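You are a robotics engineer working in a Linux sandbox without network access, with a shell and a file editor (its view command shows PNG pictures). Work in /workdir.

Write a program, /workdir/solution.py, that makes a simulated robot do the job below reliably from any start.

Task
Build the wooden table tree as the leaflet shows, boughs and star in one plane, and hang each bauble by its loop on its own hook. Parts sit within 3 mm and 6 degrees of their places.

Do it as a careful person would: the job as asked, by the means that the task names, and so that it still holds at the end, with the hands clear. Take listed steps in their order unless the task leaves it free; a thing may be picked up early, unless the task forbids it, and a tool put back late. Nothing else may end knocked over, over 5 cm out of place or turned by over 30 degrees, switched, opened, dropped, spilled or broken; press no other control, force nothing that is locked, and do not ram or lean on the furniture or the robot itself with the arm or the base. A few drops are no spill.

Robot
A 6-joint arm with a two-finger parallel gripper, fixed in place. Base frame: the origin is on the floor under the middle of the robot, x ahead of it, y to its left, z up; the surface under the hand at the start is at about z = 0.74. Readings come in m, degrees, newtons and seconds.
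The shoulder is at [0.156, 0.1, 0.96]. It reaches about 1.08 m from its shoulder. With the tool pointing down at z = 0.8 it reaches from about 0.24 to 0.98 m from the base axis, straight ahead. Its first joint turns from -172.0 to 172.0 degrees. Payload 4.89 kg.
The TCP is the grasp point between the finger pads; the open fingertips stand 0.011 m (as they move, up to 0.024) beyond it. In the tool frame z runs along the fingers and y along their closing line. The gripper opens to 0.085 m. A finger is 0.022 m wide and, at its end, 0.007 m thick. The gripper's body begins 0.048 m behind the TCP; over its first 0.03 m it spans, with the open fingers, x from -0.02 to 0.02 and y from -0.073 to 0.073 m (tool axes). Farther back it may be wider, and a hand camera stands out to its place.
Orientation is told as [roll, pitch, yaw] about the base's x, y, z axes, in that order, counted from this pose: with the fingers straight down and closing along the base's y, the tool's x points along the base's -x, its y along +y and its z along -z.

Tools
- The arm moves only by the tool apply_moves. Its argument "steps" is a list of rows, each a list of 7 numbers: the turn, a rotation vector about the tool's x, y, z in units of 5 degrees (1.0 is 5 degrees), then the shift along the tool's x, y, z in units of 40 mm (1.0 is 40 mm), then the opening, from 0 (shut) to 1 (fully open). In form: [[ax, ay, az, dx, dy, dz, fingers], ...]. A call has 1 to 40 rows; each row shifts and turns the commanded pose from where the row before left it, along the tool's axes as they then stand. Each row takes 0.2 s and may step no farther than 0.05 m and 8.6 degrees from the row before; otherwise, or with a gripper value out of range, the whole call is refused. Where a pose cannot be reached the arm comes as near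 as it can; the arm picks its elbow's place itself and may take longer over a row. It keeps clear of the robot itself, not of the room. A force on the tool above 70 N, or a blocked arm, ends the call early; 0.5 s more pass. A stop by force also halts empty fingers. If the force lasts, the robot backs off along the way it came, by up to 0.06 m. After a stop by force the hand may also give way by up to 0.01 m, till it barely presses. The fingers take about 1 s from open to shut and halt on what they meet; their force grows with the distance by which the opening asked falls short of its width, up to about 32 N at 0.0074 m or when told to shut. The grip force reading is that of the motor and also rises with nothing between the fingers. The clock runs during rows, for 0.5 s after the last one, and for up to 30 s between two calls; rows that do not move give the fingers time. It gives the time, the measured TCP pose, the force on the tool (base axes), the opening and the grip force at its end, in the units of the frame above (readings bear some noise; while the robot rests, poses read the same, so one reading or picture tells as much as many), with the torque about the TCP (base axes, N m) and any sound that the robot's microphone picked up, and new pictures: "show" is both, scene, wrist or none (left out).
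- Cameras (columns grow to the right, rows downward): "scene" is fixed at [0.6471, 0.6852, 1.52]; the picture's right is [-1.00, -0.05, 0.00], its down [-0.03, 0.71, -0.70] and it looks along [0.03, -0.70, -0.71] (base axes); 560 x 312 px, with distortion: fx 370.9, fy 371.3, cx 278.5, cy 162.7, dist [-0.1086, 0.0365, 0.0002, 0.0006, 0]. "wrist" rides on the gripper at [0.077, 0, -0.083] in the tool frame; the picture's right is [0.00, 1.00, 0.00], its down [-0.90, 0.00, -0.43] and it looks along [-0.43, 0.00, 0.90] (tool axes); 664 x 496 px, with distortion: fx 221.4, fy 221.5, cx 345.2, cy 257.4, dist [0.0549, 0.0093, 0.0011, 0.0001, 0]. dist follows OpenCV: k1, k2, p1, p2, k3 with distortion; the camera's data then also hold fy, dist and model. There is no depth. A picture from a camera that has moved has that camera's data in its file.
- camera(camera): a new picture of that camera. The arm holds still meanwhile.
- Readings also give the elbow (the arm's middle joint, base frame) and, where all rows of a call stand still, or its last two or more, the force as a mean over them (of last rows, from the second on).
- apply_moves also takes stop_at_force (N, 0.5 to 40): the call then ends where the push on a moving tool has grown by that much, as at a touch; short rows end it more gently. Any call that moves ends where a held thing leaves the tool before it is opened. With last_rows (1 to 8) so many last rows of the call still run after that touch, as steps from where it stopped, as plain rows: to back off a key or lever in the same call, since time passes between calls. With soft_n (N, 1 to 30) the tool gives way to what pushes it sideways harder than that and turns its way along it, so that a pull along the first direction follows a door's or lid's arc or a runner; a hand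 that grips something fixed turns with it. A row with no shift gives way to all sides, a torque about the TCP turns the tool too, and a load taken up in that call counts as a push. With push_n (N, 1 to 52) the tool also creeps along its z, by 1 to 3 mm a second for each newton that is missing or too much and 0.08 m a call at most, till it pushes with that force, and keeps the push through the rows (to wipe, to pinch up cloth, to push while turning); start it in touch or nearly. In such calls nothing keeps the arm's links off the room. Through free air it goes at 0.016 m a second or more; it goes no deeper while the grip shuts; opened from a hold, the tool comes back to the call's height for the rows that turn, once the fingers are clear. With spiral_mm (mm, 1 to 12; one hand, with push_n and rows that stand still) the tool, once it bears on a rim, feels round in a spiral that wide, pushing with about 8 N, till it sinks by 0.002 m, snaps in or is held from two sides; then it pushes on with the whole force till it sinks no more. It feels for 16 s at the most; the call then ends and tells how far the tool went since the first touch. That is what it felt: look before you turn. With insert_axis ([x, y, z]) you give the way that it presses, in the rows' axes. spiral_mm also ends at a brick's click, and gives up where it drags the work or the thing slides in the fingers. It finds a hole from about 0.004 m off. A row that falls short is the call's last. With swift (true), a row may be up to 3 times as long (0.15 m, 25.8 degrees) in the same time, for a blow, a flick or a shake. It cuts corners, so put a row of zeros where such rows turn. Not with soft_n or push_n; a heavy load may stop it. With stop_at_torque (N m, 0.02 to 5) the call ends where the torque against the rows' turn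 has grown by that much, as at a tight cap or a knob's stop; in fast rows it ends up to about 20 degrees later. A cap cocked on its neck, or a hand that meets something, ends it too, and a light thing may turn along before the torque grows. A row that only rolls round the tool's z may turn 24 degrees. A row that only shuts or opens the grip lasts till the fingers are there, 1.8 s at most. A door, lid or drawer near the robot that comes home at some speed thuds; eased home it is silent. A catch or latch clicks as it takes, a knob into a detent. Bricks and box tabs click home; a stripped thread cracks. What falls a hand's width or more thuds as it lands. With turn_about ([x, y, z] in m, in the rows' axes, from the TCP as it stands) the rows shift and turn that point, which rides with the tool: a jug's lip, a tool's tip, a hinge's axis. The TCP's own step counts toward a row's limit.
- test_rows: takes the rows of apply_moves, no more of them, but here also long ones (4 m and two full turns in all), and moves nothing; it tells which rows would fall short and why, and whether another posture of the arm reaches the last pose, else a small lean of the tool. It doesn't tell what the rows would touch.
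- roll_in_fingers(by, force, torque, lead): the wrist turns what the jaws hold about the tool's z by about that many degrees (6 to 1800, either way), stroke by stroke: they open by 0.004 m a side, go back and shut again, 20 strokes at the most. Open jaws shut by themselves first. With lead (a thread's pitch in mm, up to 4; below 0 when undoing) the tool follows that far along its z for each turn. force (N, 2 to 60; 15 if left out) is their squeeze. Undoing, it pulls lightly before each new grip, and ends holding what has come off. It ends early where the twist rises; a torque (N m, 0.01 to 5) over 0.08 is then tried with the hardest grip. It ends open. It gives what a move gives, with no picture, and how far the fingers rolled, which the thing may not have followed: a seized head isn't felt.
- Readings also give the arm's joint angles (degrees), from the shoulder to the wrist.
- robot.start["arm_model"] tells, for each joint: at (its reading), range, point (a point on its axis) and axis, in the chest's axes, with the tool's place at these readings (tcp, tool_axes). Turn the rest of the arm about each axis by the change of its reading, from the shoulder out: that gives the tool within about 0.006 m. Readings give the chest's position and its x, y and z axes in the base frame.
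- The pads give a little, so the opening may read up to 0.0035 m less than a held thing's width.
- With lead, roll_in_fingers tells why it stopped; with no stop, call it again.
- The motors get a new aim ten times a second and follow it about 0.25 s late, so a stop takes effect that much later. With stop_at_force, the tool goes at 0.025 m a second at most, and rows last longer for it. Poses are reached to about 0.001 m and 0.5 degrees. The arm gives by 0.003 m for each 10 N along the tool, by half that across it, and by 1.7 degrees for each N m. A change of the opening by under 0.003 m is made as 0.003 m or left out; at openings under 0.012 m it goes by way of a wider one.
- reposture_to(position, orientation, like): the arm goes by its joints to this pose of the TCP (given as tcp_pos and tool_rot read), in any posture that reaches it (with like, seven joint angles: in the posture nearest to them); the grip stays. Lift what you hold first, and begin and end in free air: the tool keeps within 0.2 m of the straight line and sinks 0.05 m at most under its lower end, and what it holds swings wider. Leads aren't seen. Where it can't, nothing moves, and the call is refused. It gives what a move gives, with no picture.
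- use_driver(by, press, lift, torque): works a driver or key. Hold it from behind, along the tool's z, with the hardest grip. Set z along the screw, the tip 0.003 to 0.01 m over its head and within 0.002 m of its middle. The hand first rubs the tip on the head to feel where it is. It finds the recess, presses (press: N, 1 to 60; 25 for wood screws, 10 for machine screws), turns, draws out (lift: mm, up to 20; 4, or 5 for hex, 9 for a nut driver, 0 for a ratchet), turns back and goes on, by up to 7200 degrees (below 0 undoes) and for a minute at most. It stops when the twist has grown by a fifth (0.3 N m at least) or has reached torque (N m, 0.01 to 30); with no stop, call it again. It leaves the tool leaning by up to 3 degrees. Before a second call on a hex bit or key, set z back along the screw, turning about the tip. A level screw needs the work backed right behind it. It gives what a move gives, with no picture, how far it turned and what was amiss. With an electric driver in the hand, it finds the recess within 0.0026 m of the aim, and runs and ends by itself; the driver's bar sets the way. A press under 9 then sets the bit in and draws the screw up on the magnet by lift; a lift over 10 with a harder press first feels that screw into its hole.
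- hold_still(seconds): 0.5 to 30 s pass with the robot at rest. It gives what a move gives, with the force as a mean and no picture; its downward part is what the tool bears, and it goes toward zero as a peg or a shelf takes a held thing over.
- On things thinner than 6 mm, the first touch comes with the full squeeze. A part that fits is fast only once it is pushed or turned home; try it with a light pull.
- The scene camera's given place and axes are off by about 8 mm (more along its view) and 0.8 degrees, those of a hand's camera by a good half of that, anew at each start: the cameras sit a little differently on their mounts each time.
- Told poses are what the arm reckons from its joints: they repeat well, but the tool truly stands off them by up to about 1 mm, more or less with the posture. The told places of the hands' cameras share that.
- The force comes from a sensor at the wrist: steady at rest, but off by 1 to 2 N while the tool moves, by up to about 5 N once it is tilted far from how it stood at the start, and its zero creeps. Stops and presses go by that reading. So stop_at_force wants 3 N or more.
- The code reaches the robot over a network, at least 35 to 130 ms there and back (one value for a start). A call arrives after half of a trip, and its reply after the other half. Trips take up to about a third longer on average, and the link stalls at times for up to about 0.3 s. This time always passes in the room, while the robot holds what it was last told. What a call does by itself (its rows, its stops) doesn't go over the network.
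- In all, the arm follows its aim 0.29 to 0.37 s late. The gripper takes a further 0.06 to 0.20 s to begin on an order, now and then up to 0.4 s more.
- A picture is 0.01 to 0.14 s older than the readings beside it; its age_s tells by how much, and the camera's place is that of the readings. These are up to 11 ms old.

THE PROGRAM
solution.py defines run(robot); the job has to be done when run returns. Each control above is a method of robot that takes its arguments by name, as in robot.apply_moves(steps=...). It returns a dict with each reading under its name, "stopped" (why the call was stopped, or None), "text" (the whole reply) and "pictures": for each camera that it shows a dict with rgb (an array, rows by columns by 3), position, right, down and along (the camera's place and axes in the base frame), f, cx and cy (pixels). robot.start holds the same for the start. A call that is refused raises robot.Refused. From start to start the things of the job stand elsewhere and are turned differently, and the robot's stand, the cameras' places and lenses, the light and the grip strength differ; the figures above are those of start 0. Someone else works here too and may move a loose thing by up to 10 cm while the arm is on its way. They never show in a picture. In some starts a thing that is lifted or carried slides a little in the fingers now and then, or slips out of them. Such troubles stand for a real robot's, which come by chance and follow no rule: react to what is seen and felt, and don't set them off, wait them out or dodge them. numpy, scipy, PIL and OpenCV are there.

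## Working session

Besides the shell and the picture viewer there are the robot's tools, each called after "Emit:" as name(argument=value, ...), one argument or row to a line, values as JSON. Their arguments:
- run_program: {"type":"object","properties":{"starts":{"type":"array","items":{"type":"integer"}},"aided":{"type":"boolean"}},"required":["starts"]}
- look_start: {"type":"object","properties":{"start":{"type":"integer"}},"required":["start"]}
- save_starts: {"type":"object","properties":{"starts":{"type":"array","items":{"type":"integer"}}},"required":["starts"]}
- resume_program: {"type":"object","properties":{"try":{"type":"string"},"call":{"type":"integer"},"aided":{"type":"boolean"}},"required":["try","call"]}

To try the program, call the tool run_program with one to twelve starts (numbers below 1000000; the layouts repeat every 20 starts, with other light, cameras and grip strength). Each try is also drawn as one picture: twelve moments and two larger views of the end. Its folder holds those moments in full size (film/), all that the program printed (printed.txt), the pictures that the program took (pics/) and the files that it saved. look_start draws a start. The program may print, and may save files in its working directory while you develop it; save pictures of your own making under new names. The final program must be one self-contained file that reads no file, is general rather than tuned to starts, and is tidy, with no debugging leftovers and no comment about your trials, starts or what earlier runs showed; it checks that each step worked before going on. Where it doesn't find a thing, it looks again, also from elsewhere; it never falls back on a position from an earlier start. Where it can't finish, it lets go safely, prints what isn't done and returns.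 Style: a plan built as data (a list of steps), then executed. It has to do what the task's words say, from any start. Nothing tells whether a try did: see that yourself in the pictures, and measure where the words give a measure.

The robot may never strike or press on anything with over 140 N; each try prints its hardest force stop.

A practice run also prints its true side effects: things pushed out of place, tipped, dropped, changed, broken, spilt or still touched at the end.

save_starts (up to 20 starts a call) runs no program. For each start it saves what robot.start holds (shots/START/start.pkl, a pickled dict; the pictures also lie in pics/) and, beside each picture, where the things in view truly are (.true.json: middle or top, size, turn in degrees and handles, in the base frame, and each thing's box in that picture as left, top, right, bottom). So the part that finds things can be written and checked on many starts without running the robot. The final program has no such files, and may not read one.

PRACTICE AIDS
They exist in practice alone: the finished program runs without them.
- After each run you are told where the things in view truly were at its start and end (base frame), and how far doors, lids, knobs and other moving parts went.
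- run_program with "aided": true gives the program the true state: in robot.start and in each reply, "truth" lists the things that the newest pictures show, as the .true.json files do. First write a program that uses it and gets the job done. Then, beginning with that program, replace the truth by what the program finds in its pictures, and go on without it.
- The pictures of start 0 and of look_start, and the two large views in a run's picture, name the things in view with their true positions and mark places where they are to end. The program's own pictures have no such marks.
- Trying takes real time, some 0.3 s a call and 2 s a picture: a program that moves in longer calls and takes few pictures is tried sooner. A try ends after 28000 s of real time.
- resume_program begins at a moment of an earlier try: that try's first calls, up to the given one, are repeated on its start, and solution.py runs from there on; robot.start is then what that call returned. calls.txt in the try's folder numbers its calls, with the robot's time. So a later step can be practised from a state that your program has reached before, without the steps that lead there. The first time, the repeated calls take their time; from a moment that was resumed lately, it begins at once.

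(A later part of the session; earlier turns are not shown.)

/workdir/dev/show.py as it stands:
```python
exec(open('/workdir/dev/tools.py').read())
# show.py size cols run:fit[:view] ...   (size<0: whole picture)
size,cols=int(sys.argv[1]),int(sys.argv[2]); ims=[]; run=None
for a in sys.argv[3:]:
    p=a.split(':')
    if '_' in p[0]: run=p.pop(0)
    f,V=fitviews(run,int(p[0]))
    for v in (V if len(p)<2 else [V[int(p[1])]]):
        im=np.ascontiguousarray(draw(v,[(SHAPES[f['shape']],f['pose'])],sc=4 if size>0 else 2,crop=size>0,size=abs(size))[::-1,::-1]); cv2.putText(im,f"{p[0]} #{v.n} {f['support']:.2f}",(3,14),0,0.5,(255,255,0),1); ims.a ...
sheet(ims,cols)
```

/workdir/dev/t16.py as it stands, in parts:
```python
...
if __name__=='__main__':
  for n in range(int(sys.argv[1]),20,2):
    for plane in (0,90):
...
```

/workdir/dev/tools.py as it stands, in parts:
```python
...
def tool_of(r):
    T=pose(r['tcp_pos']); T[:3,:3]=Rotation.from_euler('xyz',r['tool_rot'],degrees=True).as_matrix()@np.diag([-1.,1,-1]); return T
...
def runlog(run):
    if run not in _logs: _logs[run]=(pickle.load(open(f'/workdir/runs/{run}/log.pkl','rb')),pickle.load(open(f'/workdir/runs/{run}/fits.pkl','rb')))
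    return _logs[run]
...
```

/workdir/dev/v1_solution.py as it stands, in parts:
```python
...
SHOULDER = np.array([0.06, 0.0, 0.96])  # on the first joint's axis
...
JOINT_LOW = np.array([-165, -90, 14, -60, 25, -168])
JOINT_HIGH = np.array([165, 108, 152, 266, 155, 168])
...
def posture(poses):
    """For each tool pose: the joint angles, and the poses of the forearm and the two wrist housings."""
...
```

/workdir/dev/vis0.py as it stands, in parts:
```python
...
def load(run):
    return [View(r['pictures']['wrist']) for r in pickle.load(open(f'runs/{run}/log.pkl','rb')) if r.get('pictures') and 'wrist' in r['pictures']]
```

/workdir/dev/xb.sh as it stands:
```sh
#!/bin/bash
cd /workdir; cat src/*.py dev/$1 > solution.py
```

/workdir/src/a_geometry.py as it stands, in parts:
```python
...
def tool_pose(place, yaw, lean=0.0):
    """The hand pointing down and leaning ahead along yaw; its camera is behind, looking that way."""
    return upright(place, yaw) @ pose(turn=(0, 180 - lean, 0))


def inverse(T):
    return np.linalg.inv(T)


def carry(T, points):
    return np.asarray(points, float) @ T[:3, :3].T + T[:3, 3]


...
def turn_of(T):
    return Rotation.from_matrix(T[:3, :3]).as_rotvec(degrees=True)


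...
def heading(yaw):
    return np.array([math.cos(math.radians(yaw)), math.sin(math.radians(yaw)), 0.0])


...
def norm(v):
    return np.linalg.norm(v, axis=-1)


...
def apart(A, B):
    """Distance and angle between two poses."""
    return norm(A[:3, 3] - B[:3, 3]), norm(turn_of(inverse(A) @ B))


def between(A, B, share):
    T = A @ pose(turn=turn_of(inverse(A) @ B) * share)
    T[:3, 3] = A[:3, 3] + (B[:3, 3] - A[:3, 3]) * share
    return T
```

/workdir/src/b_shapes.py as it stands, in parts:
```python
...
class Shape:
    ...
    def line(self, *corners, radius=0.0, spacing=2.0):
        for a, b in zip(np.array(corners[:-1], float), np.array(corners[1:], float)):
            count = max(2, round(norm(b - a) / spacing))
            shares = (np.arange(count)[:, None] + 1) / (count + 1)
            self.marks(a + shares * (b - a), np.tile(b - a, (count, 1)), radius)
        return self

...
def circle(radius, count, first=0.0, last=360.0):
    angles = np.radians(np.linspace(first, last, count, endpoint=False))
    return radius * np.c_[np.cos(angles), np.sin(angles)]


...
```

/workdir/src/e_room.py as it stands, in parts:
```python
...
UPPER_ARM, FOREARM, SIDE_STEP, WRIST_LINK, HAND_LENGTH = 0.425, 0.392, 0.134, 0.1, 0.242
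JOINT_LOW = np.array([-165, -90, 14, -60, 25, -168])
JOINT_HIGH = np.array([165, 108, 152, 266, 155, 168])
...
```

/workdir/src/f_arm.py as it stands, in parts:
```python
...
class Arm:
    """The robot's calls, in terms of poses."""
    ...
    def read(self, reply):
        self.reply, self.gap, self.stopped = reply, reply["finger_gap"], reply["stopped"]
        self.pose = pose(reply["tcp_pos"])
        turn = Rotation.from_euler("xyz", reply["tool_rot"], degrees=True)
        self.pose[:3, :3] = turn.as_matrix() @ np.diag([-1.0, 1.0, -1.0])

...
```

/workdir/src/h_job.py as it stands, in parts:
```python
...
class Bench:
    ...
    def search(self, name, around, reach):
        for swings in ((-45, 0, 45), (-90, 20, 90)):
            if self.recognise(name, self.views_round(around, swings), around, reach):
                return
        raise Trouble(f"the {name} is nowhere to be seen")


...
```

```bash
cd /workdir && python - <<'EOF'
exec(open('dev/tools.py').read())
L,F=runlog('015_start5'); print(L[101]['text'])
L,F=runlog('015_start3')
for r in L:
    if r.get('stopped') and 'left' in r['stopped']: print(r['n'],r['text'])
EOF
grep -n "left the tool" runs/015_start3/trace.txt | head; grep -B8 -A22 "left the tool" runs/015_start3/trace.txt | head -50 | cut -c1-150; python dev/show.py 400 4 015_start4:76 77 78 79 80 81 82
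```

```text
time: 310.6
tcp_pos: [0.1356, -0.4865, 0.8373]
tool_rot: [0.4, -29.9, 7.3]
contact_force: [1.0, 1.2, 1.4]
wrist_torque: [-0.11, 0.16, -0.05]
finger_gap: 0.0424
finger_force: 0.0
joint angles: [-110.4, 17.7, 0.0, 120.3, 122.6, 64.0, -121.3]
elbow: [0.0221, -0.123, 1.3651]
out of reach, approached as far as the arm can: row 5 (row 5: the arm would meet the robot's body; short by 0.005 m and 0.0 degrees)
joints allow a turn about the tool's z of: [290.0, -50.0]
chest position: [-0.0002, 0.0001, 0.9599]
chest axes: [[1.0, 0.0, 0.0], [0.0, 1.0, 0.0], [0.0, 0.0, 1.0]]
36 time: 114.8
tcp_pos: [0.8809, 0.1394, 0.9709]
tool_rot: [7.6, -29.8, -48.6]
contact_force: [-0.3, -0.8, -0.8]
wrist_torque: [0.05, -0.13, 0.03]
finger_gap: 0.0
finger_force: 17.6
joint angles: [5.8, 41.1, 0.0, 70.3, 136.0, 108.9, 48.2]
elbow: [0.337, 0.0349, 1.2799]
joints allow a turn about the tool's z of: [120.0, -220.0]
chest position: [-0.0002, 0.0001, 0.9599]
chest axes: [[1.0, -0.0001, 0.0], [0.0001, 1.0, 0.0], [0.0, 0.0, 1.0]]
stopped in row 9: the held thing left the tool; the commanded pose is now the measured one
72:    #36 t=114.8 24r {'show': 'wrist'} [880.9 139.4 970.9] F[-0.3, -0.8, -0.8] gap 0.0 stopped in row 9: the held thing left the tool; the commanded pose is now the measured one 
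73:!! seat: stopped in row 9: the held thing left the tool; the commanded pose is now the measured one
  fit11 long bough v2 sup 0.79 moved [ 0.57  0.39 -0.11] [ 0.    0.   -0.07] doubt [0.06 0.07 0.1  0.   0.   0.05] -> [992.75 190.82 739.89] yaw -73.6
    #33 t=108.6 15r {'stop_at_force': 3.5, 'show': 'wrist'} [981.  216.7 774.6] F[0.0, -0.8, -1.2] gap 0.0445  
  fit12 long bough v1 sup 0.72 moved [-0.07 -0.02  0.2 ] [0.   0.   0.07] doubt [0.14 0.1  0.1  0.   0.   0.07] -> [992.71 190.88 740.09] yaw -73.55 u
  fit13 long bough v3 sup 0.81 moved [ 0.37 -0.    0.1 ] [0.   0.   0.05] doubt [0.04 0.06 0.08 0.   0.   0.04] -> [992.85 190.47 739.99] yaw -73.57 u
    #34 t=110.4 2r  [981.1 216.7 774.8] F[0.5, -1.0, 1.4] gap 0.0241  
    #35 t=112.3 6r  [981.7 216.7 823.7] F[0.8, -1.4, -2.0] gap 0.0241  
== seat long bough after #35
  way long bough cost 0.00 n1 lean 30 grip [-28.51  -0.01  34.77] att [0. 0. 0.] 0.0s
    #36 t=114.8 24r {'show': 'wrist'} [880.9 139.4 970.9] F[-0.3, -0.8, -0.8] gap 0.0 stopped in row 9: the held thing left the tool; the commanded po
!! seat: stopped in row 9: the held thing left the tool; the commanded pose is now the measured one
== recover long bough after #36
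    #37 t=116.0 2r  [880.9 139.6 970.9] F[-0.2, -0.1, -1.1] gap 0.0  
    #38 t=117.8 2r  [880.9 139.6 970.9] F[-0.1, -0.2, -1.1] gap 0.0503  
== search long bough after #38
    #39 t=119.3 4r {'show': 'wrist'} [ 845.1  165.6 1014.8] F[0.1, -0.7, -1.1] gap 0.0503  
    #40 t=121.7 8r {'show': 'wrist'} [ 832.1  111.9 1015. ] F[-0.4, 0.1, -0.9] gap 0.0503  
    #41 t=124.0 8r {'show': 'wrist'} [ 859.8   63.6 1014.6] F[0.2, 0.5, -0.5] gap 0.0503  
  find long bough [905.23 217.51 740.  ] yaw 119.09 up [0. 0.] 0.7s
== take long bough after #41
  way long bough cost 0.24 n1 lean 30 grip [-28.28   0.    29.28] att [0. 0. 0.] 0.0s
    #42 t=130.2 24r {'show': 'wrist'} [930.1 264.5 819.3] F[-1.1, -1.1, -1.0] gap 0.0445  
    #43 t=131.7 4r {'show': 'wrist'} [891.3 242.5 819.9] F[0.7, -1.3, -1.3] gap 0.0445  
  fit14 long bough v2 sup 0.81 moved [ 0.71 -0.19 -0.28] [0.   0.   0.06] doubt [0.05 0.07 0.1  0.   0.   0.05] -> [905.41 216.79 739.72] yaw -60.85 u
    #44 t=135.6 15r {'stop_at_force': 3.5, 'show': 'wrist'} [891.4 241.5 769.2] F[0.9, -1.0, -0.4] gap 0.0445  
  fit15 long bough v1 sup 0.64 moved [-0.27 -0.09  0.25] [ 0.    0.   -0.01] doubt [0.17 0.1  0.11 0.   0.   0.08] -> [905.2  216.99 739.97] yaw -60.8
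  fit16 long bough v3 sup 0.75 moved [ 0.43 -0.01  0.04] [0.   0.   0.01] doubt [0.04 0.06 0.07 0.   0.   0.04] -> [905.61 216.41 739.76] yaw -60.84 u
    #45 t=137.7 2r  [891.4 241.5 769.3] F[0.9, -1.3, -0.2] gap 0.0241  
    #46 t=139.6 6r  [891.7 241.8 819.1] F[0.1, -1.1, -2.4] gap 0.0241  
== seat long bough after #46
  way long bough cost 0.00 n1 lean 30 grip [-28.84  -0.    29.44] att [0. 0. 0.] 0.0s
    #47 t=144.9 22r {'show': 'wrist'} [ 690.3  -41.6 1072.1] F[-0.4, 0.3, -1.7] gap 0.0241  
    #48 t=146.6 5r {'show': 'wrist'} [ 715.4 -128.3 1071.6] F[-0.7, 0.4, -1.7] gap 0.0241  
```

View /workdir/v/a.png

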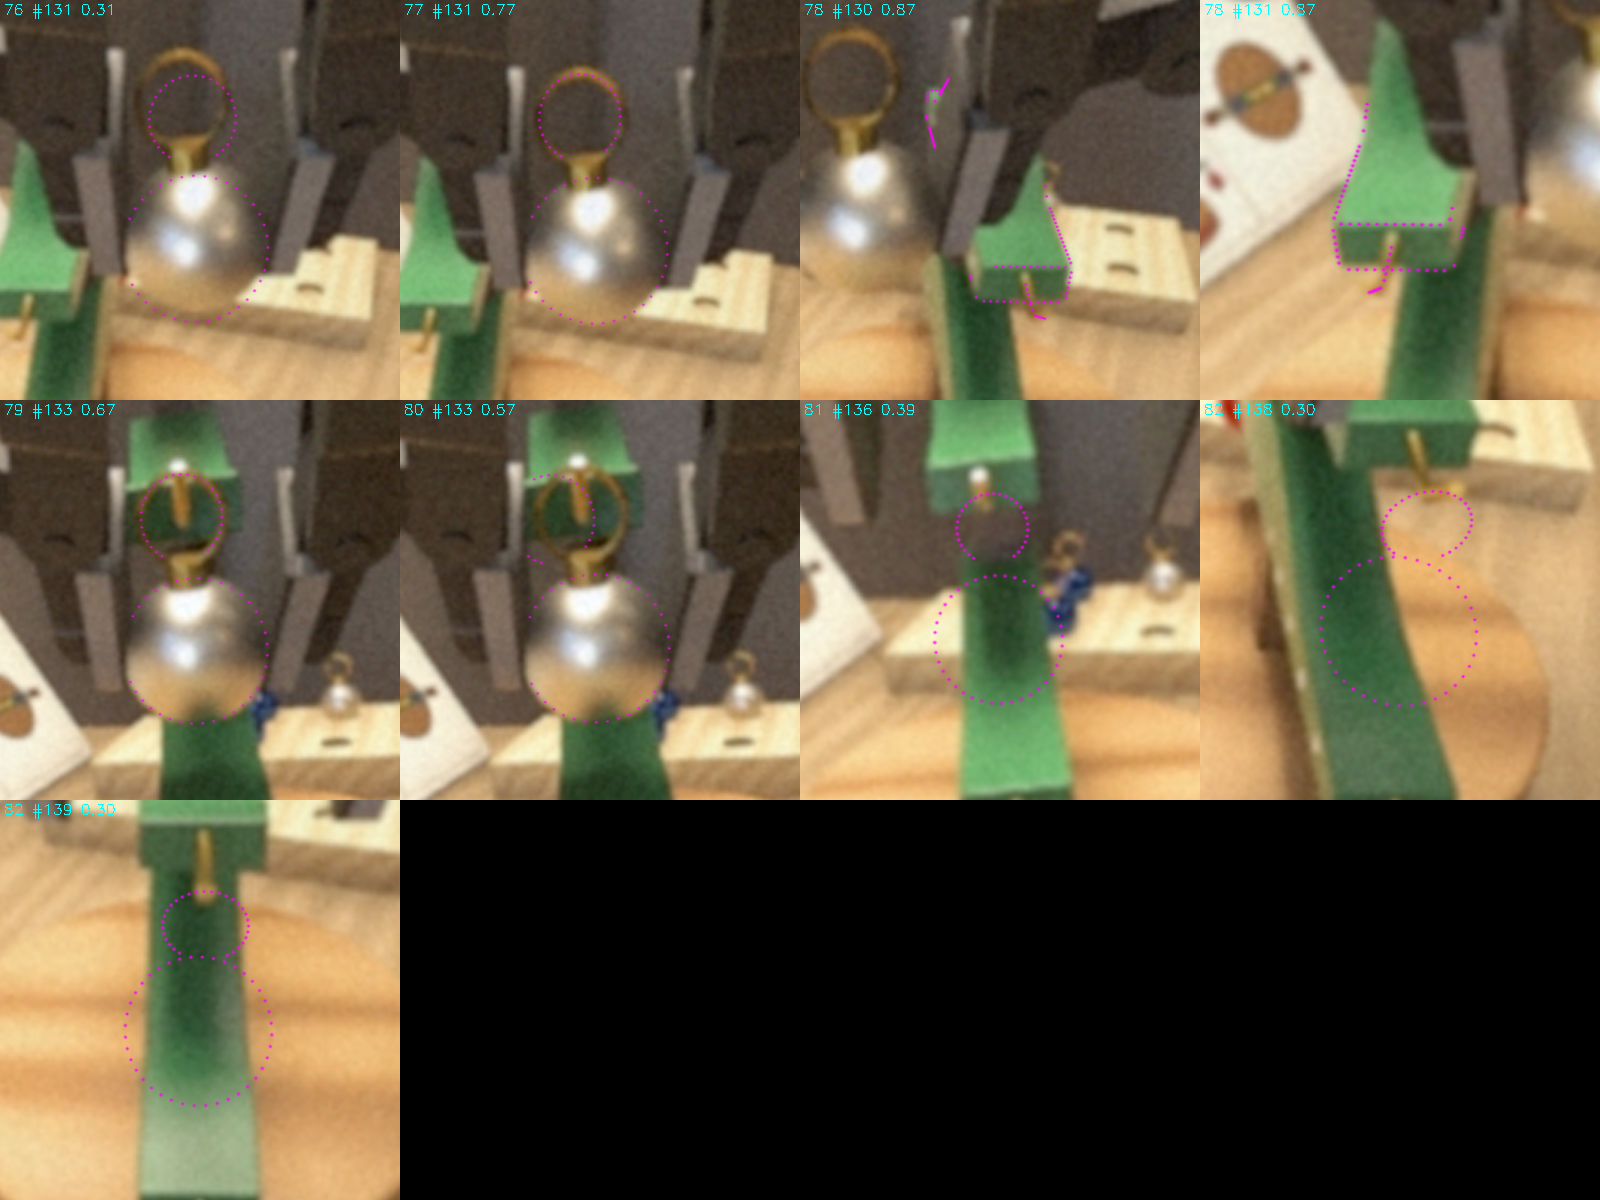

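```bash
cd /workdir && python - <<'EOF'
exec(open('dev/tools.py').read())
for run in ('015_start4','015_start2'):
  L,F=runlog(run)
  for r in L:
    if r.get('pictures') and r['n']>95 and 0.02<r['finger_gap']<0.03:
        T=tool_of(r)
        for t in r.get('truth',[]):
            if 'bauble' in t['name'] and norm(np.array(t['centre'])-T[:3,3])<0.04: print(run,r['n'],t['name'],carry(inverse(T),t['centre'])*1000,t['size'],t['yaw'],{k:v for k,v in t.items() if k not in('name','centre','size','yaw','box')})
EOF
grep "load\|BAUBLE v1" runs/015_start2/trace.txt runs/015_start4/trace.txt | sed 's/doubt.*//; s/runs.015_//; s/trace.txt//' | tail -n 75 | grep -A1 -B2 load | cut -c1-110 | tail -n 70
```

```text
015_start4 106 looped red bauble [0.79 1.02 9.7 ] [0.028, 0.028, 0.047] 66.0 {'tilt': 9, 'foot_top_z': [0.856, 0.907]}
015_start4 107 looped red bauble [1.93 1.47 9.67] [0.028, 0.028, 0.047] 66.0 {'tilt': 9, 'foot_top_z': [0.857, 0.908]}
015_start4 109 looped red bauble [1.64 0.84 9.13] [0.028, 0.028, 0.047] 65.0 {'tilt': 3, 'foot_top_z': [0.792, 0.841]}
015_start4 118 looped red bauble [ 1.23 -2.09  9.43] [0.028, 0.028, 0.047] 65.0 {'tilt': 10, 'foot_top_z': [0.86, 0.911]}
015_start4 119 looped red bauble [ 0.8  -1.38  9.09] [0.028, 0.028, 0.047] 65.0 {'tilt': 10, 'foot_top_z': [0.859, 0.911]}
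015_start4 121 looped red bauble [ 0.6  -1.11  9.02] [0.028, 0.028, 0.047] 66.0 {'tilt': 2, 'foot_top_z': [0.793, 0.841]}
015_start4 130 looped silver bauble [1.2  1.27 8.46] [0.028, 0.028, 0.047] 66.0 {'tilt': 7, 'foot_top_z': [0.923, 0.974]}
015_start4 131 looped silver bauble [1.49 1.53 7.02] [0.028, 0.028, 0.047] 66.0 {'tilt': 7, 'foot_top_z': [0.926, 0.977]}
015_start4 133 looped silver bauble [1.32 1.14 6.59] [0.028, 0.028, 0.047] 64.0 {'tilt': 18, 'foot_top_z': [0.853, 0.907]}
015_start2 104 looped red bauble [-0.45  2.08  8.23] [0.028, 0.028, 0.047] 106.0 {'tilt': 11, 'foot_top_z': [0.858, 0.91]}
015_start2 105 looped red bauble [-0.9   1.73  8.5 ] [0.028, 0.028, 0.047] 106.0 {'tilt': 11, 'foot_top_z': [0.859, 0.911]}
015_start2 107 looped red bauble [-0.28  2.4   8.78] [0.028, 0.028, 0.047] 106.0 {'tilt': 3, 'foot_top_z': [0.792, 0.84]}
015_start2 116 looped red bauble [0.65 0.25 7.41] [0.028, 0.028, 0.047] -75.0 {'tilt': 2, 'foot_top_z': [0.861, 0.91]}
015_start2 117 looped red bauble [1.52 0.3  7.1 ] [0.028, 0.028, 0.047] -74.0 {'tilt': 2, 'foot_top_z': [0.861, 0.909]}
015_start2 119 looped red bauble [0.94 0.6  7.31] [0.028, 0.028, 0.047] -75.0 {'tilt': 2, 'foot_top_z': [0.793, 0.841]}
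015_start2 128 looped silver bauble [-0.08  1.61  9.73] [0.028, 0.028, 0.047] 107.0 {'tilt': 6, 'foot_top_z': [0.924, 0.974]}
015_start2 129 looped silver bauble [-0.33  1.72 10.08] [0.028, 0.028, 0.047] 107.0 {'tilt': 6, 'foot_top_z': [0.924, 0.974]}
015_start2 131 looped silver bauble [0.19 0.98 9.74] [0.028, 0.028, 0.047] 107.0 {'tilt': 3, 'foot_top_z': [0.856, 0.905]}
015_start2 140 looped silver bauble [-0.72  1.53  9.19] [0.028, 0.028, 0.047] -75.0 {'tilt': 8, 'foot_top_z': [0.925, 0.976]}
015_start2 141 looped silver bauble [-0.63  1.44  8.92] [0.028, 0.028, 0.047] -75.0 {'tilt': 8, 'foot_top_z': [0.926, 0.977]}
015_start2 143 looped silver bauble [-0.39  1.05  8.87] [0.028, 0.028, 0.047] -76.0 {'tilt': 2, 'foot_top_z': [0.858, 0.906]}
015_start2 152 looped blue bauble [-0.49  0.46  9.1 ] [0.028, 0.028, 0.047] 104.0 {'tilt': 3, 'foot_top_z': [0.99, 1.039]}
015_start2 153 looped blue bauble [-0.7   0.2   9.22] [0.028, 0.028, 0.047] 104.0 {'tilt': 2, 'foot_top_z': [0.99, 1.038]}
015_start2 155 looped blue bauble [0.23 0.5  8.7 ] [0.028, 0.028, 0.047] 104.0 {'tilt': 3, 'foot_top_z': [0.921, 0.97]}
015_start2 164 looped blue bauble [0.46 0.52 9.46] [0.028, 0.028, 0.047] -75.0 {'tilt': 2, 'foot_top_z': [0.992, 1.041]}
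015_start2 165 looped blue bauble [-0.44  0.76 10.23] [0.028, 0.028, 0.047] -75.0 {'tilt': 2, 'foot_top_z': [0.991, 1.04]}
015_start2 167 looped blue bauble [-0.51  0.67  9.62] [0.028, 0.028, 0.047] -75.0 {'tilt': 1, 'foot_top_z': [0.921, 0.969]}
start2/:  load  [-0.03 -0.17 -0.02] [-0.11  0.9   0.25]
start2/:  fit73 BAUBLE v1 sup 0.79 moved [-1.36  0.3  -0.81] [-0.77  0.48 -2.26] 
--
start2/:  fit77 BAUBLE v1 sup 0.88 moved [0.03 0.72 0.95] [2.19 1.53 0.37] 
start2/:  fit78 BAUBLE v1 sup 0.85 moved [-0.91  0.71  0.78] [0.77 0.14 0.02] 
start2/:  load  [0.03 0.86 0.83] [-6.81  1.56  0.25]
start2/:  fit80 BAUBLE v1 sup 0.78 moved [ 0.21 -0.06 -0.05] [ 0.31  0.85 -0.05] 
start2/:  fit81 BAUBLE v1 sup 0.71 moved [ 1.09 -0.07  0.49] [ 0.43  0.2  -0.03] 
start2/:  load  [ 0.21 -0.06 -0.05] [ 0.31  0.85 -0.05]
start2/:  fit82 BAUBLE v1 sup 0.87 moved [ 0.18 -0.06 -0.42] [ 0.43 -1.05  1.65] 
start2/:  fit84 BAUBLE v1 sup 0.79 moved [0.05 0.27 0.04] [ 0.61  0.38 -2.71] 
start2/:  fit86 BAUBLE v1 sup 0.94 moved [-0.52  0.36  0.43] [-7.58  2.16  0.74] 
start2/:  load  [-0.52  0.36  0.43] [-7.58  2.16  0.74]
start2/:  fit88 BAUBLE v1 sup 0.76 moved [ 0.06 -0.25  0.31] [ 0.16  0.17 -0.43] 
start2/:  fit89 BAUBLE v1 sup 0.76 moved [-1.86 -0.23  1.2 ] [ 0.28  0.53 -0.02] 
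start2/:  load  [ 0.06 -0.25  0.31] [ 0.16  0.17 -0.43]
start2/:  fit90 BAUBLE v1 sup 0.88 moved [-0.59  0.24 -1.25] [0.42 0.81 0.25] 
start2/:  fit92 BAUBLE v1 sup 0.75 moved [0.22 0.11 0.14] [ 0.14 -0.21 -0.71] 
start2/:  fit94 BAUBLE v1 sup 0.94 moved [0.03 0.72 0.04] [-2.18  2.35  0.41] 
start2/:  load  [0.03 0.72 0.04] [-2.18  2.35  0.41]
start2/:  fit96 BAUBLE v1 sup 0.77 moved [ 0.21 -0.04  0.07] [-0.12  0.37 -0.37] 
start2/:  fit97 BAUBLE v1 sup 0.75 moved [-1.03 -0.11  0.68] [-0.17  0.41 -0.  ] 
start2/:  load  [ 0.21 -0.04  0.07] [-0.12  0.37 -0.37]
start2/:  fit98 BAUBLE v1 sup 0.77 moved [-0.15 -0.12 -0.71] [ 0.15 -1.67 -2.14] 
start2/:  fit100 BAUBLE v1 sup 0.74 moved [0.6  0.45 0.04] [ 0.12  0.74 -0.58] 
start2/:  fit102 BAUBLE v1 sup 0.97 moved [0.13 0.21 0.37] [-2.13  0.97 -0.07] 
start2/:  load  [0.13 0.21 0.37] [-2.13  0.97 -0.07]
start2/:  fit104 BAUBLE v1 sup 0.79 moved [ 0.14 -0.37 -0.03] [-0.45 -0.33  0.05] 
start2/:  fit105 BAUBLE v1 sup 0.74 moved [-0.44 -0.29  0.8 ] [-0.26  0.2   0.  ] 
start2/:  load  [ 0.14 -0.37 -0.03] [-0.45 -0.33  0.05]
start2/:  fit106 BAUBLE v1 sup 0.70 moved [ 0.2  -0.04 -1.6 ] [ 3.7  -1.17  1.54] 
start4/:  load  [ 0.35 -0.84  0.06] [-0.06 -0.35 -0.29]
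start4/:  load SLID [-0.98 -0.27  1.1 ] [ 0.02  0.77 -0.28]
start4/:  load  [-0.03  0.54  0.5 ] [ 0.04  0.34 -0.15]
start4/:  load SLID [-1.46 -0.6  -4.38] [ 0.31  3.34 -0.2 ]
start4/:  load  [ 0.01 -0.03  0.33] [ 0.05 -0.06  0.1 ]
start4/:  load  [-0.13 -0.06 -0.08] [ 0.   -0.14 -0.09]
start4/:  load SLID [-1.91 -0.69 -3.94] [ 0.5   4.04 -0.24]
start4/:  load  [0.06 0.07 0.15] [ 0.22  0.04 -0.01]
start4/:  load  [-0.02 -0.22 -0.34] [ 0.02 -0.01 -0.07]
start4/:  load  [-0.21 -0.86 -0.19] [-0.09 -0.02 -0.31]
start4/:  load  [-0.05 -0.3   0.08] [ 0.02 -0.   -0.19]
start4/:  load  [-0.17 -0.08  0.03] [ 0.12 -0.05  0.08]
start4/:  load  [ 0.09 -0.47  0.06] [ 0.35 -0.14  0.51]
start4/:  load  [0.26 0.52 0.04] [0.17 0.06 0.46]
start4/:  load  [-0.13 -0.2  -0.27] [ 0.01 -0.09  0.27]
start4/:  fit56 BAUBLE v1 sup 0.81 moved [ 0.76  0.21 -0.01] [-0.15  0.76 -1.87] 
start4/:  fit58 BAUBLE v1 sup 0.77 moved [0.   0.69 0.51] [-0.1   3.31  0.29] 
start4/:  fit59 BAUBLE v1 sup 0.78 moved [0.09 0.69 0.41] [-0.05  0.05 -0.  ] 
start4/:  load  [0.   0.76 0.4 ] [-9.1   3.33  0.03]
start4/:  fit61 BAUBLE v1 sup 0.69 moved [-0.29 -0.11 -0.38] [-0.61  2.12  0.13] 
start4/:  fit62 BAUBLE v1 sup 0.70 moved [ 0.72 -0.07  0.61] [-0.79  0.02 -0.02] 
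start4/:  load  [-0.29 -0.11 -0.38] [-0.61  2.12  0.13]
start4/:  fit63 BAUBLE v1 sup 0.82 moved [-0.97  0.07 -1.17] [ 3.19 -2.22 -3.3 ] 
--
start4/:  fit67 BAUBLE v1 sup 0.74 moved [ 0.18 -0.76  0.6 ] [10.43  2.8  -0.01] 
start4/:  fit68 BAUBLE v1 sup 0.71 moved [-0.78 -0.46  1.23] [-0.62 -0.12 -0.03] 
start4/:  load  [ 0.18 -0.76  0.6 ] [10.43  2.8  -0.01]
start4/:  fit70 BAUBLE v1 sup 0.63 moved [0.12 0.15 0.17] [ 0.57  3.07 -0.06] 
start4/:  fit71 BAUBLE v1 sup 0.65 moved [ 0.06 -0.18  0.48] [ 0.59 -0.14 -0.02] 
start4/:  load  [0.12 0.15 0.17] [ 0.57  3.07 -0.06]
start4/:  fit72 BAUBLE v1 sup 0.66 moved [-0.39 -0.26 -1.34] [-1.53  1.12  1.13] 
--
start4/:  fit76 BAUBLE v1 sup 0.31 moved [-0.27  0.73 -0.73] [-2.72 -0.14 -0.16] 
start4/:  fit77 BAUBLE v1 sup 0.77 moved [-0.87  0.44  0.95] [ 0.25 -0.46 -0.01] 
start4/:  load SLID [-0.54  0.58  2.1 ] [-7.75 17.54 -0.01]
start4/:  fit79 BAUBLE v1 sup 0.67 moved [-0.1   0.1   0.37] [ 0.64 -0.84  0.07] 
start4/:  fit80 BAUBLE v1 sup 0.57 moved [-0.2  -0.1   0.55] [ 0.17 -0.   -0.  ] 
start4/:  load  [-0.1   0.1   0.37] [ 0.64 -0.84  0.07]
start4/:  fit81 BAUBLE v1 sup 0.39 moved [-0.03 -0.56  0.04] [-3.65  0.56 -0.18] 
```

```bash
cd /workdir && ls runs/015_start5 runs/015_start5/film | head -40; python - <<'EOF'
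import cv2,glob
f=sorted(glob.glob('/workdir/runs/015_start5/film/*'))
print([ (x.split('/')[-1],cv2.imread(x).shape) for x in f][-4:])
EOF
```

```text
runs/015_start5:
calls.txt
film
film.png
fits.pkl
log.pkl
pics
printed.txt
solution.py
trace.txt

runs/015_start5/film:
00_0s.png
01_26s.png
02_59s.png
03_88s.png
04_124s.png
05_153s.png
06_190s.png
07_232s.png
08_297s.png
09_370s.png
10_435s.png
11_515s.png
[('08_297s.png', (400, 640, 3)), ('09_370s.png', (400, 640, 3)), ('10_435s.png', (400, 640, 3)), ('11_515s.png', (400, 640, 3))]
```

View /workdir/runs/015_start5/film.png

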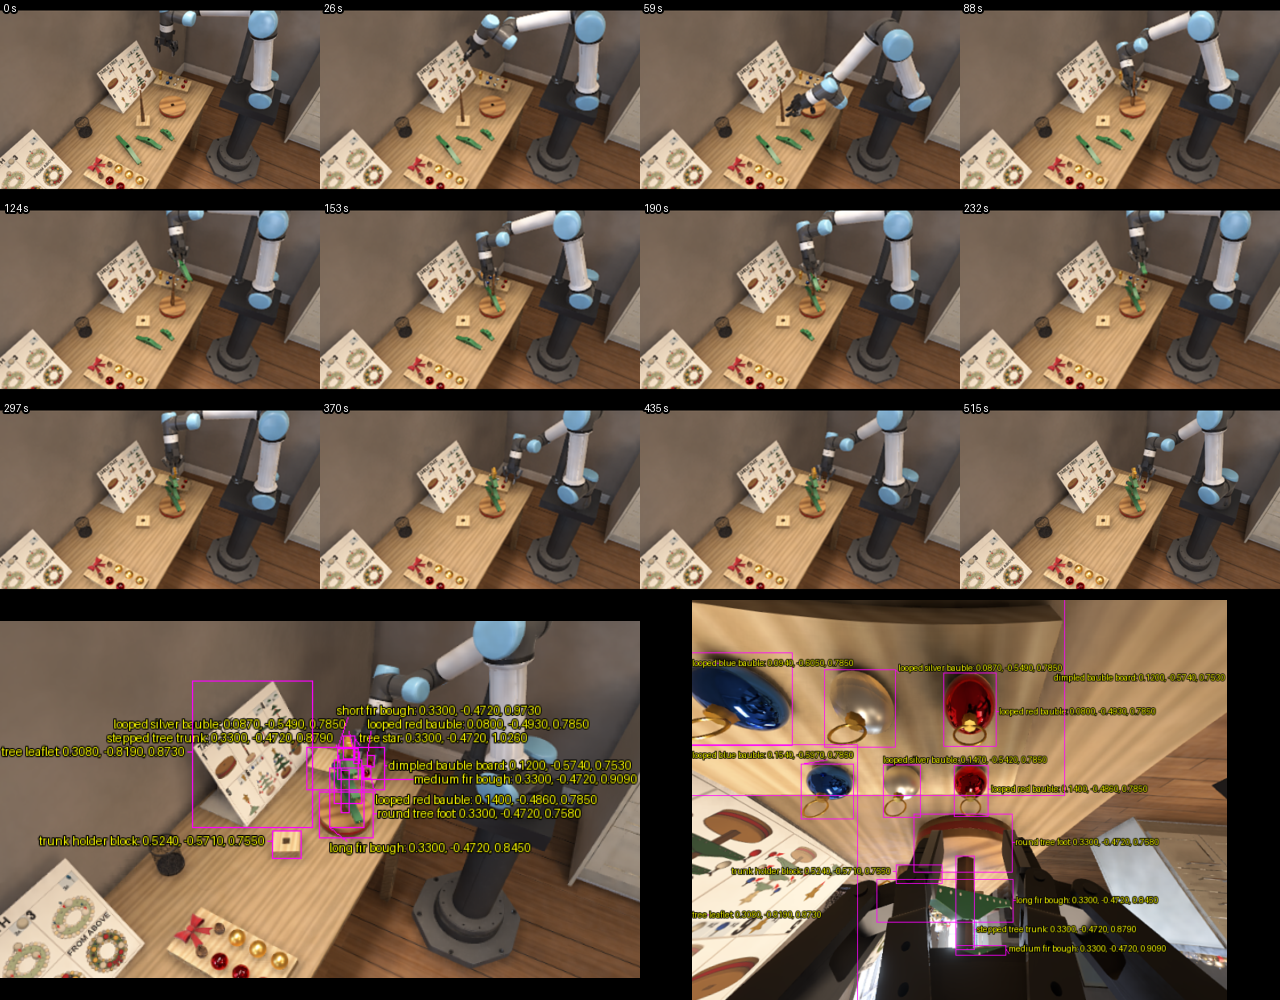

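```bash
cd /workdir && python - <<'EOF'
import cv2,numpy as np
a=cv2.imread('/workdir/runs/015_start5/film/11_515s.png'); b=cv2.imread('/workdir/runs/015_start5/film/03_88s.png')
cv2.imwrite('v/a.png',np.hstack([cv2.resize((255*(x[:300,300:]/255.)**.7).astype(np.uint8),None,fx=2,fy=2) for x in (a,b)]))
EOF
cat > dev/x6.py <<'EOF'
import pickle
def run(robot):
    a=Arm(robot); rng=np.random.default_rng(0); out=[]
    print(robot.start['arm_model'])
    for i in range(500):
        b=rng.uniform(-125,60) if i%3==0 else rng.uniform(-125,-60); r=rng.uniform(0.25,0.8); z=rng.uniform(0.78,1.15)
        T=tool_pose((*(SHOULDER+r*heading(b))[:2],z),b+rng.uniform(-130,130),rng.uniform(0,50))
        J=posture(T[None])[0][0]
        if np.any(J<JOINT_LOW) or np.any(J>JOINT_HIGH): continue
        mid=tool_pose((*(SHOULDER+0.55*heading(b/2-10))[:2],1.1),b/2,0)
        P=[a.pose]+list(line(a.pose,mid,0.2,40))+list(line(mid,T,0.1,20))
        rows=[[*(turn_of(s)/5).tolist(),*(s[:3,3]/.04).tolist(),1.0] for s in (inverse(A)@B for A,B in zip(P,P[1:]))]
        try: r=robot.test_rows(steps=rows)
        except robot.Refused as e: print('refused',e); continue
        out.append((np.array(P),r['text']))
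        if i<6: print(r)
    pickle.dump(out,open('rows.pkl','wb'))
EOF
dev/xb.sh x6.py
```

```text
(no output)
```

View /workdir/v/a.png

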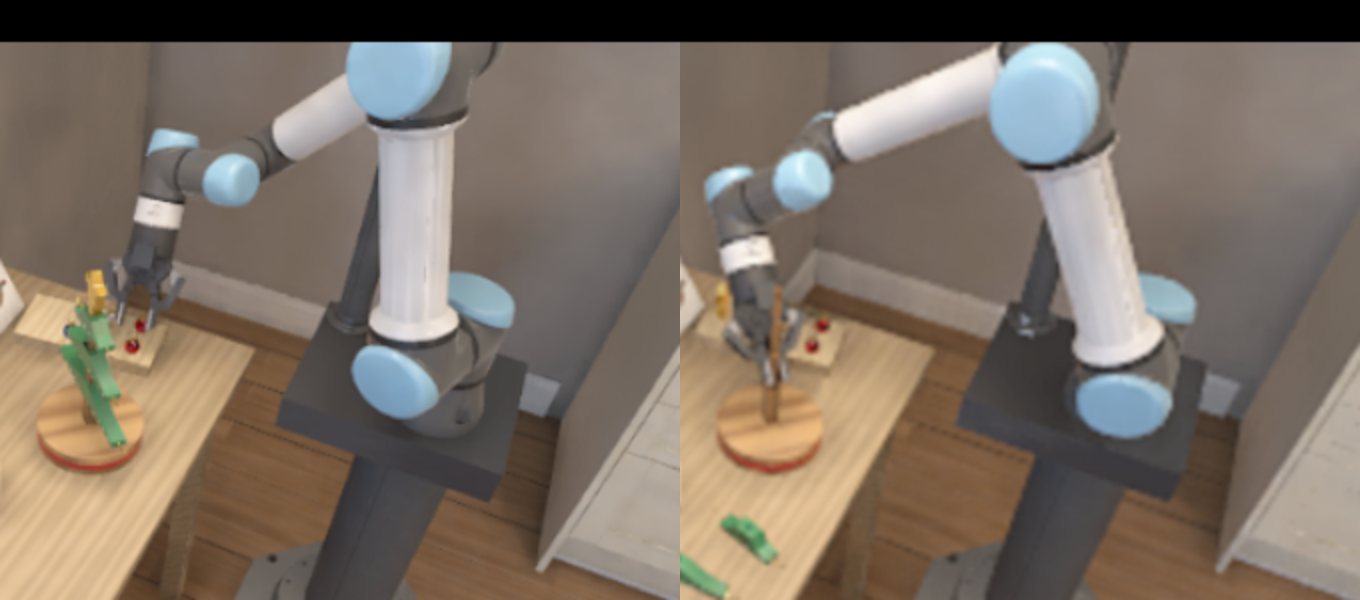

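Emit:
run_program(
  starts=[5],
  aided=true,
)

```text
start 5: the program ran to its end; ended at 65 s after 464 calls; force stops 0; side effects: none; picture: runs/016_start5/film.png
truly, at the start (base frame, m): round tree foot middle [0.33, -0.472, 0.758], turned 138.0 degrees; stepped tree trunk middle [0.524, -0.571, 0.878], turned -151.0 degrees; tree star middle [0.132, -0.665, 0.802], turned -173.0 degrees; long fir bough middle [0.723, -0.547, 0.757], turned -113.0 degrees; looped red bauble middle [0.14, -0.486, 0.785], turned -173.0 degrees; looped red bauble middle [0.08, -0.493, 0.785], turned -173.0 degrees; medium fir bough middle [0.63, -0.469, 0.757], turned -90.0 degrees; looped silver bauble middle [0.147, -0.542, 0.785], turned -173.0 degrees; looped silver bauble middle [0.087, -0.549, 0.785], turned -173.0 degrees; short fir bough middle [0.533, -0.404, 0.757], turned 72.0 degrees; looped blue bauble middle [0.154, -0.597, 0.785], turned -173.0 degrees; looped blue bauble middle [0.094, -0.605, 0.785], turned -173.0 degrees; dimpled bauble board middle [0.12, -0.574, 0.753], turned -173.0 degrees; tree leaflet middle [0.308, -0.819, 0.873], turned 180.0 degrees; trunk holder block middle [0.524, -0.571, 0.755], turned -151.0 degrees
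truly, at the end (base frame, m): round tree foot middle [0.33, -0.472, 0.758], turned 138.0 degrees; stepped tree trunk middle [0.524, -0.571, 0.878], turned -151.0 degrees; tree star middle [0.132, -0.665, 0.802], turned -173.0 degrees; long fir bough middle [0.723, -0.547, 0.757], turned -113.0 degrees; looped red bauble middle [0.14, -0.486, 0.785], turned -173.0 degrees; looped red bauble middle [0.08, -0.493, 0.785], turned -173.0 degrees; medium fir bough middle [0.63, -0.469, 0.757], turned -90.0 degrees; looped silver bauble middle [0.147, -0.542, 0.785], turned -173.0 degrees; looped silver bauble middle [0.087, -0.549, 0.785], turned -173.0 degrees; short fir bough middle [0.533, -0.404, 0.757], turned 72.0 degrees; looped blue bauble middle [0.154, -0.597, 0.785], turned -173.0 degrees; looped blue bauble middle [0.094, -0.605, 0.785], turned -173.0 degrees; dimpled bauble board middle [0.12, -0.574, 0.753], turned -173.0 degrees; tree leaflet middle [0.308, -0.819, 0.873], turned 180.0 degrees; trunk holder block middle [0.524, -0.571, 0.755], turned -151.0 degrees
short': "row 7, 8 (row 7: the arm would meet the robot's body; short by 0.07 m and 5.0 degrees; no clear posture reaches the last pose from here; it does with the tool turned by [6.0, 27.0, -11.0] degrees about the base axes)", 'truth': [{'name': 'round tree foot', 'centre': [0.33, -0.472, 0.758], 'size': [0.17, 0.17, 0.036], 'yaw': 138.0, 'tilt': 0, 'foot_top_z': [0.74, 0.776]}, {'name': 'stepped tree trunk', 'centre': [0.524, -0.571, 0.878], 'size': [0.02, 0.02, 0.266], 'yaw': -151.0, 'tilt': 0, 'foot_top_z': [0.745, 1.011]}, {'name': 'tree star', 'centre': [0.132, -0.665, 0.802], 'size': [0.057, 0.014, 0.073], 'yaw': -173.0, 'tilt': 0, 'foot_top_z': [0.766, 0.839]}, {'name': 'long fir bough',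 'centre': [0.723, -0.547, 0.757], 'size': [0.273, 0.024, 0.034], 'yaw': -113.0, 'tilt': 0, 'foot_top_z': [0.74, 0.774]}, {'name': 'looped red bauble', 'centre': [0.14, -0.486, 0.785], 'size': [0.028, 0.028, 0.047], 'yaw': -173.0, 'tilt': 0, 'foot_top_z': [0.762, 0.809]}, {'name': 'looped red bauble', 'centre': [0.08, -0.493, 0.785], 'size': [0.028, 0.028, 0.047], 'yaw': -173.0, 'tilt': 0, 'foot_top_z': [0.762, 0.809]}, {'name': 'medium fir bough', 'centre': [0.63, -0.469, 0.757], 'size': [0.209, 0.024, 0.034], 'yaw': -90.0, 'tilt': 0, 'foot_top_z': [0.74, 0.774]}, {'name': 'looped silver bauble', 'centre': [0.147, -0.542, 0.785], 'size': [0.028, 0.028, 0.047], 'yaw': -173.0, 'tilt': 0, 'foot_top_z': [0.762, 0.809]}, {'name': 'looped silver bauble', 'centre': [0.087, -0.549, 0.785], 'size': [0.028, 0.028, 0.047], 'yaw': -173.0, 'tilt': 0, 'foot_top_z': [0.762, 0.809]}, {'name': 'short fir bough', 'centre': [0.533, -0.404, 0.757], 'size': [0.145, 0.024, 0.034], 'yaw': 72.0, 'tilt': 0, 'foot_top_z': [0.74, 0.774]}, {'name': 'looped blue bauble', 'centre': [0.154, -0.597, 0.785], 'size': [0.028, 0.028, 0.047], 'yaw': -173.0, 'tilt': 0, 'foot_top_z': [0.762, 0.809]}, {'name': 'looped blue bauble', 'centre': [0.094, -0.605, 0.785], 'size': [0.028, 0.028, 0.047], 'yaw': -173.0, 'tilt': 0, 'foot_top_z': [0.762, 0.809]}, {'name': 'dimpled bauble board', 'centre': [0.12, -0.574, 0.753], 'size': [0.116, 0.25, 0.026], 'yaw': -173.0, 'tilt': 0, 'foot_top_z': [0.74, 0.766]}, {'name': 'tree leaflet', 'centre': [0.308, -0.819, 0.873], 'size': [0.42, 0.193, 0.265], 'yaw': 180.0, 'tilt': 0, 'foot_top_z': [0.74, 1.005]}, {'name': 'trunk holder block', 'centre': [0.524, -0.571, 0.755], 'size': [0.08, 0.08, 0.03], 'yaw': -151.0, 'tilt': 0, 'foot_top_z': [0.74, 0.77]}], 'pictures': {}}
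```

```bash
cd /workdir && cat > dev/t26.py <<'EOF'
exec(open('dev/tools.py').read())
import re,collections
D=pickle.load(open('runs/016_start5/rows.pkl','rb')); good=[];bad=[]; why=collections.Counter()
for P,t in D:
    m=re.search(r'\(row (\d+): ([^;]*); short by ([\d.]+)',t)
    if not m: good+=list(P[3:]); continue
    k=int(m[1]); why[m[2]]+=1; good+=list(P[3:k])
    if 'body' in m[2]: bad.append((P[k],float(m[3]),P[k-1]))
print(why,len(good),len(bad)); print([t for P,t in D][0][:300])
good=np.array(good); Jg,Lg=posture(good); Jb,Lb=posture(np.array([b[0] for b in bad]))
for j,b in sorted(zip(Jb.round(0).tolist(),bad),key=lambda x:-x[0][0])[:28]: print(j,b[0][:3,3].round(2),b[1])
print('good most negative swing',np.sort(Jg[:,0])[:20].round(0))
o=np.argsort(Jg[:,0])[:25]; print(Jg[o].round(0)[:,:3].tolist())
pickle.dump((good,bad),open('/tmp/gb.pkl','wb'))
EOF
python dev/t26.py
```

```text
Counter({"the arm would meet the robot's body": 158}) 2611 158
every row is in reach
[35.0, -27.0, 150.0, 127.0, 113.0, 79.0] [0.24 0.18 0.91] 0.019
[-107.0, 4.0, 143.0, 172.0, 88.0, -3.0] [ 0.07 -0.46  0.88] 0.011
[-107.0, -19.0, 121.0, 104.0, 91.0, 25.0] [ 0.08 -0.38  1.04] 0.004
[-107.0, -13.0, 124.0, 111.0, 90.0, -46.0] [ 0.08 -0.39  0.99] 0.005
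[-108.0, -16.0, 112.0, 93.0, 81.0, -108.0] [ 0.12 -0.4   1.08] 0.009
[-108.0, -16.0, 126.0, 112.0, 71.0, -86.0] [ 0.15 -0.41  1.01] 0.013
[-108.0, -9.0, 121.0, 122.0, 83.0, -30.0] [ 0.08 -0.47  1.02] 0.003
[-108.0, -20.0, 124.0, 133.0, 85.0, -10.0] [ 0.07 -0.47  1.1 ] 0.008
[-108.0, -13.0, 124.0, 112.0, 131.0, 89.0] [-0.08 -0.35  1.05] 0.023
[-109.0, -10.0, 140.0, 123.0, 76.0, -118.0] [ 0.15 -0.34  0.88] 0.016
[-109.0, -10.0, 123.0, 106.0, 69.0, -110.0] [ 0.15 -0.41  0.99] 0.017
[-109.0, -11.0, 125.0, 132.0, 80.0, -28.0] [ 0.08 -0.48  1.02] 0.015
[-110.0, -23.0, 120.0, 110.0, 122.0, 67.0] [-0.06 -0.35  1.12] 0.026
[-110.0, 8.0, 135.0, 158.0, 104.0, 42.0] [-0.03 -0.45  0.87] 0.023
[-110.0, 18.0, 87.0, 118.0, 122.0, 67.0] [-0.16 -0.62  1.09] 0.015
[-110.0, -24.0, 129.0, 136.0, 82.0, -13.0] [ 0.08 -0.45  1.09] 0.008
[-110.0, 19.0, 122.0, 153.0, 120.0, 67.0] [-0.11 -0.5   0.87] 0.008
[-110.0, 21.0, 99.0, 124.0, 89.0, -16.0] [-0.02 -0.62  0.93] 0.022
[-110.0, -17.0, 126.0, 99.0, 119.0, 110.0] [-0.03 -0.3   1.01] 0.022
[-110.0, -14.0, 133.0, 116.0, 72.0, -104.0] [ 0.15 -0.37  0.94] 0.02
[-111.0, 19.0, 91.0, 106.0, 65.0, -100.0] [ 0.07 -0.64  1.  ] 0.018
[-111.0, 24.0, 99.0, 148.0, 95.0, 11.0] [-0.08 -0.69  0.96] 0.056
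[-111.0, -23.0, 124.0, 122.0, 84.0, -15.0] [ 0.07 -0.43  1.09] 0.022
[-111.0, -18.0, 118.0, 106.0, 89.0, -15.0] [ 0.06 -0.4   1.06] 0.032
[-111.0, 23.0, 75.0, 116.0, 83.0, -20.0] [-0.05 -0.73  1.1 ] 0.045
[-111.0, -21.0, 130.0, 109.0, 63.0, -90.0] [ 0.17 -0.39  1.01] 0.013
[-111.0, -18.0, 127.0, 129.0, 99.0, 22.0] [ 0.   -0.42  1.05] 0.055
[-111.0, -25.0, 121.0, 103.0, 101.0, 57.0] [ 0.02 -0.35  1.08] 0.024
good most negative swing [-135. -134. -120. -120. -118. -117. -116. -116. -115. -115. -115. -115. -114. -114. -114. -114. -114. -114. -114. -113.]
[[-135.0, -41.0, 118.0], [-134.0, -57.0, 150.0], [-120.0, -37.0, 125.0], [-120.0, -42.0, 152.0], [-118.0, 53.0, 60.0], [-117.0, 57.0, 37.0], [-116.0, -36.0, 136.0], [-116.0, -44.0, 143.0], [-115.0, -75.0, 145.0], [-115.0, 42.0, 74.0], [-115.0, 45.0, 72.0], [-115.0, -0.0, 112.0], [-114.0, 9.0, 126.0], [-114.0, 1.0, 113.0], [-114.0, 1.0, 92.0], [-114.0, 38.0, 67.0], [-114.0, 5.0, 117.0], [-114.0, 2.0, 92.0], [-114.0, 12.0, 108.0], [-113.0, -2.0, 104.0], [-113.0, 7.0, 106.0], [-113.0, 7.0, 95.0], [-113.0, 8.0, 104.0], [-113.0, 10.0, 119.0], [-112.0, 35.0, 84.0]]
```

```bash
cd /workdir && cat > dev/t27.py <<'EOF'
exec(open('dev/tools.py').read())
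good,bad=pickle.load(open('/tmp/gb.pkl','rb'))
Jg,_=posture(good); B=np.array([between(b[0],b[2],min(1,b[1]/apart(b[0],b[2])[0])) for b in bad]); Jb,_=posture(B); Jb0,_=posture(np.array([b[0] for b in bad]))
im=np.full((700,900,3),255,np.uint8)
f=lambda j:(int((j[0]+140)*15),int(350-j[1]*5))
for j in Jg: cv2.circle(im,f(j),2,(0,160,0),-1)
for j in Jb0: cv2.circle(im,f(j),3,(0,0,255),-1)
for x in range(-140,-79,10): cv2.line(im,f((x,-70)),f((x,70)),(0,0,0)); cv2.putText(im,str(x),f((x,-68)),0,.5,(0,0,0))
for y in range(-60,61,20): cv2.line(im,f((-140,y)),f((-80,y)),(180,180,180)); cv2.putText(im,str(y),f((-140,y)),0,.5,(0,0,0))
cv2.imwrite('v/a.png',im)
EOF
python dev/t27.py; sed -i 's/JOINT_LOW = np.array(\[-165,/JOINT_LOW = np.array([-105,/' src/e_room.py; cat > /tmp/f.py <<'EOF'
import sys
src=open('/workdir/dev/t16.py').read().replace("range(int(sys.argv[1]),20,2)","map(int,sys.argv[1:])")
exec(src)
EOF
python /tmp/f.py 5 13 19 | cut -c1-140
```

```text
 5  0  -42  0.0(48)3 0.2(30)1 0.1(30)2 0.1(30)1 0.0(25)2 0.5(20)1 0.1(30)1 0.5(20)1 0.1(30)1 0.2(25)1 0.1(30)1 0.3
 5 90   48  0.0(48)3 0.2(30)1 0.1(30)2 0.1(30)1 0.0(25)2 0.5(20)1 0.1(30)1 0.5(20)1 0.1(30)1 0.2(25)1 0.2(25)1 0.3
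13  0   21  0.0(48)1 0.2(30)2 0.1(30)2 0.1(30)1 1.2(0)2 0.5(20)1 0.1(30)1 0.2(25)1 0.1(30)1 3.2(10)1 0.1(30)1 0.5
13 90  -69  0.0(48)1 0.2(30)2 0.1(30)2 0.1(30)1 0.0(25)1 --       1.2(20)1 0.8(25)1 0.1(30)1 0.8(25)1 0.1(30)1 3.2
19  0  -20  0.0(48)3 0.2(30)1 0.1(30)1 0.1(30)2 0.0(25)2 0.1(30)2 0.1(30)2 0.6(30)1 0.1(30)1 0.1(30)1 0.1(30)1 0.3
19 90   70  0.0(48)3 0.2(30)1 0.1(30)1 0.1(30)2 0.0(25)2 0.1(30)2 --       0.1(30)2 3.4(30)2 0.1(30)1 3.9(35)2 9.6
```

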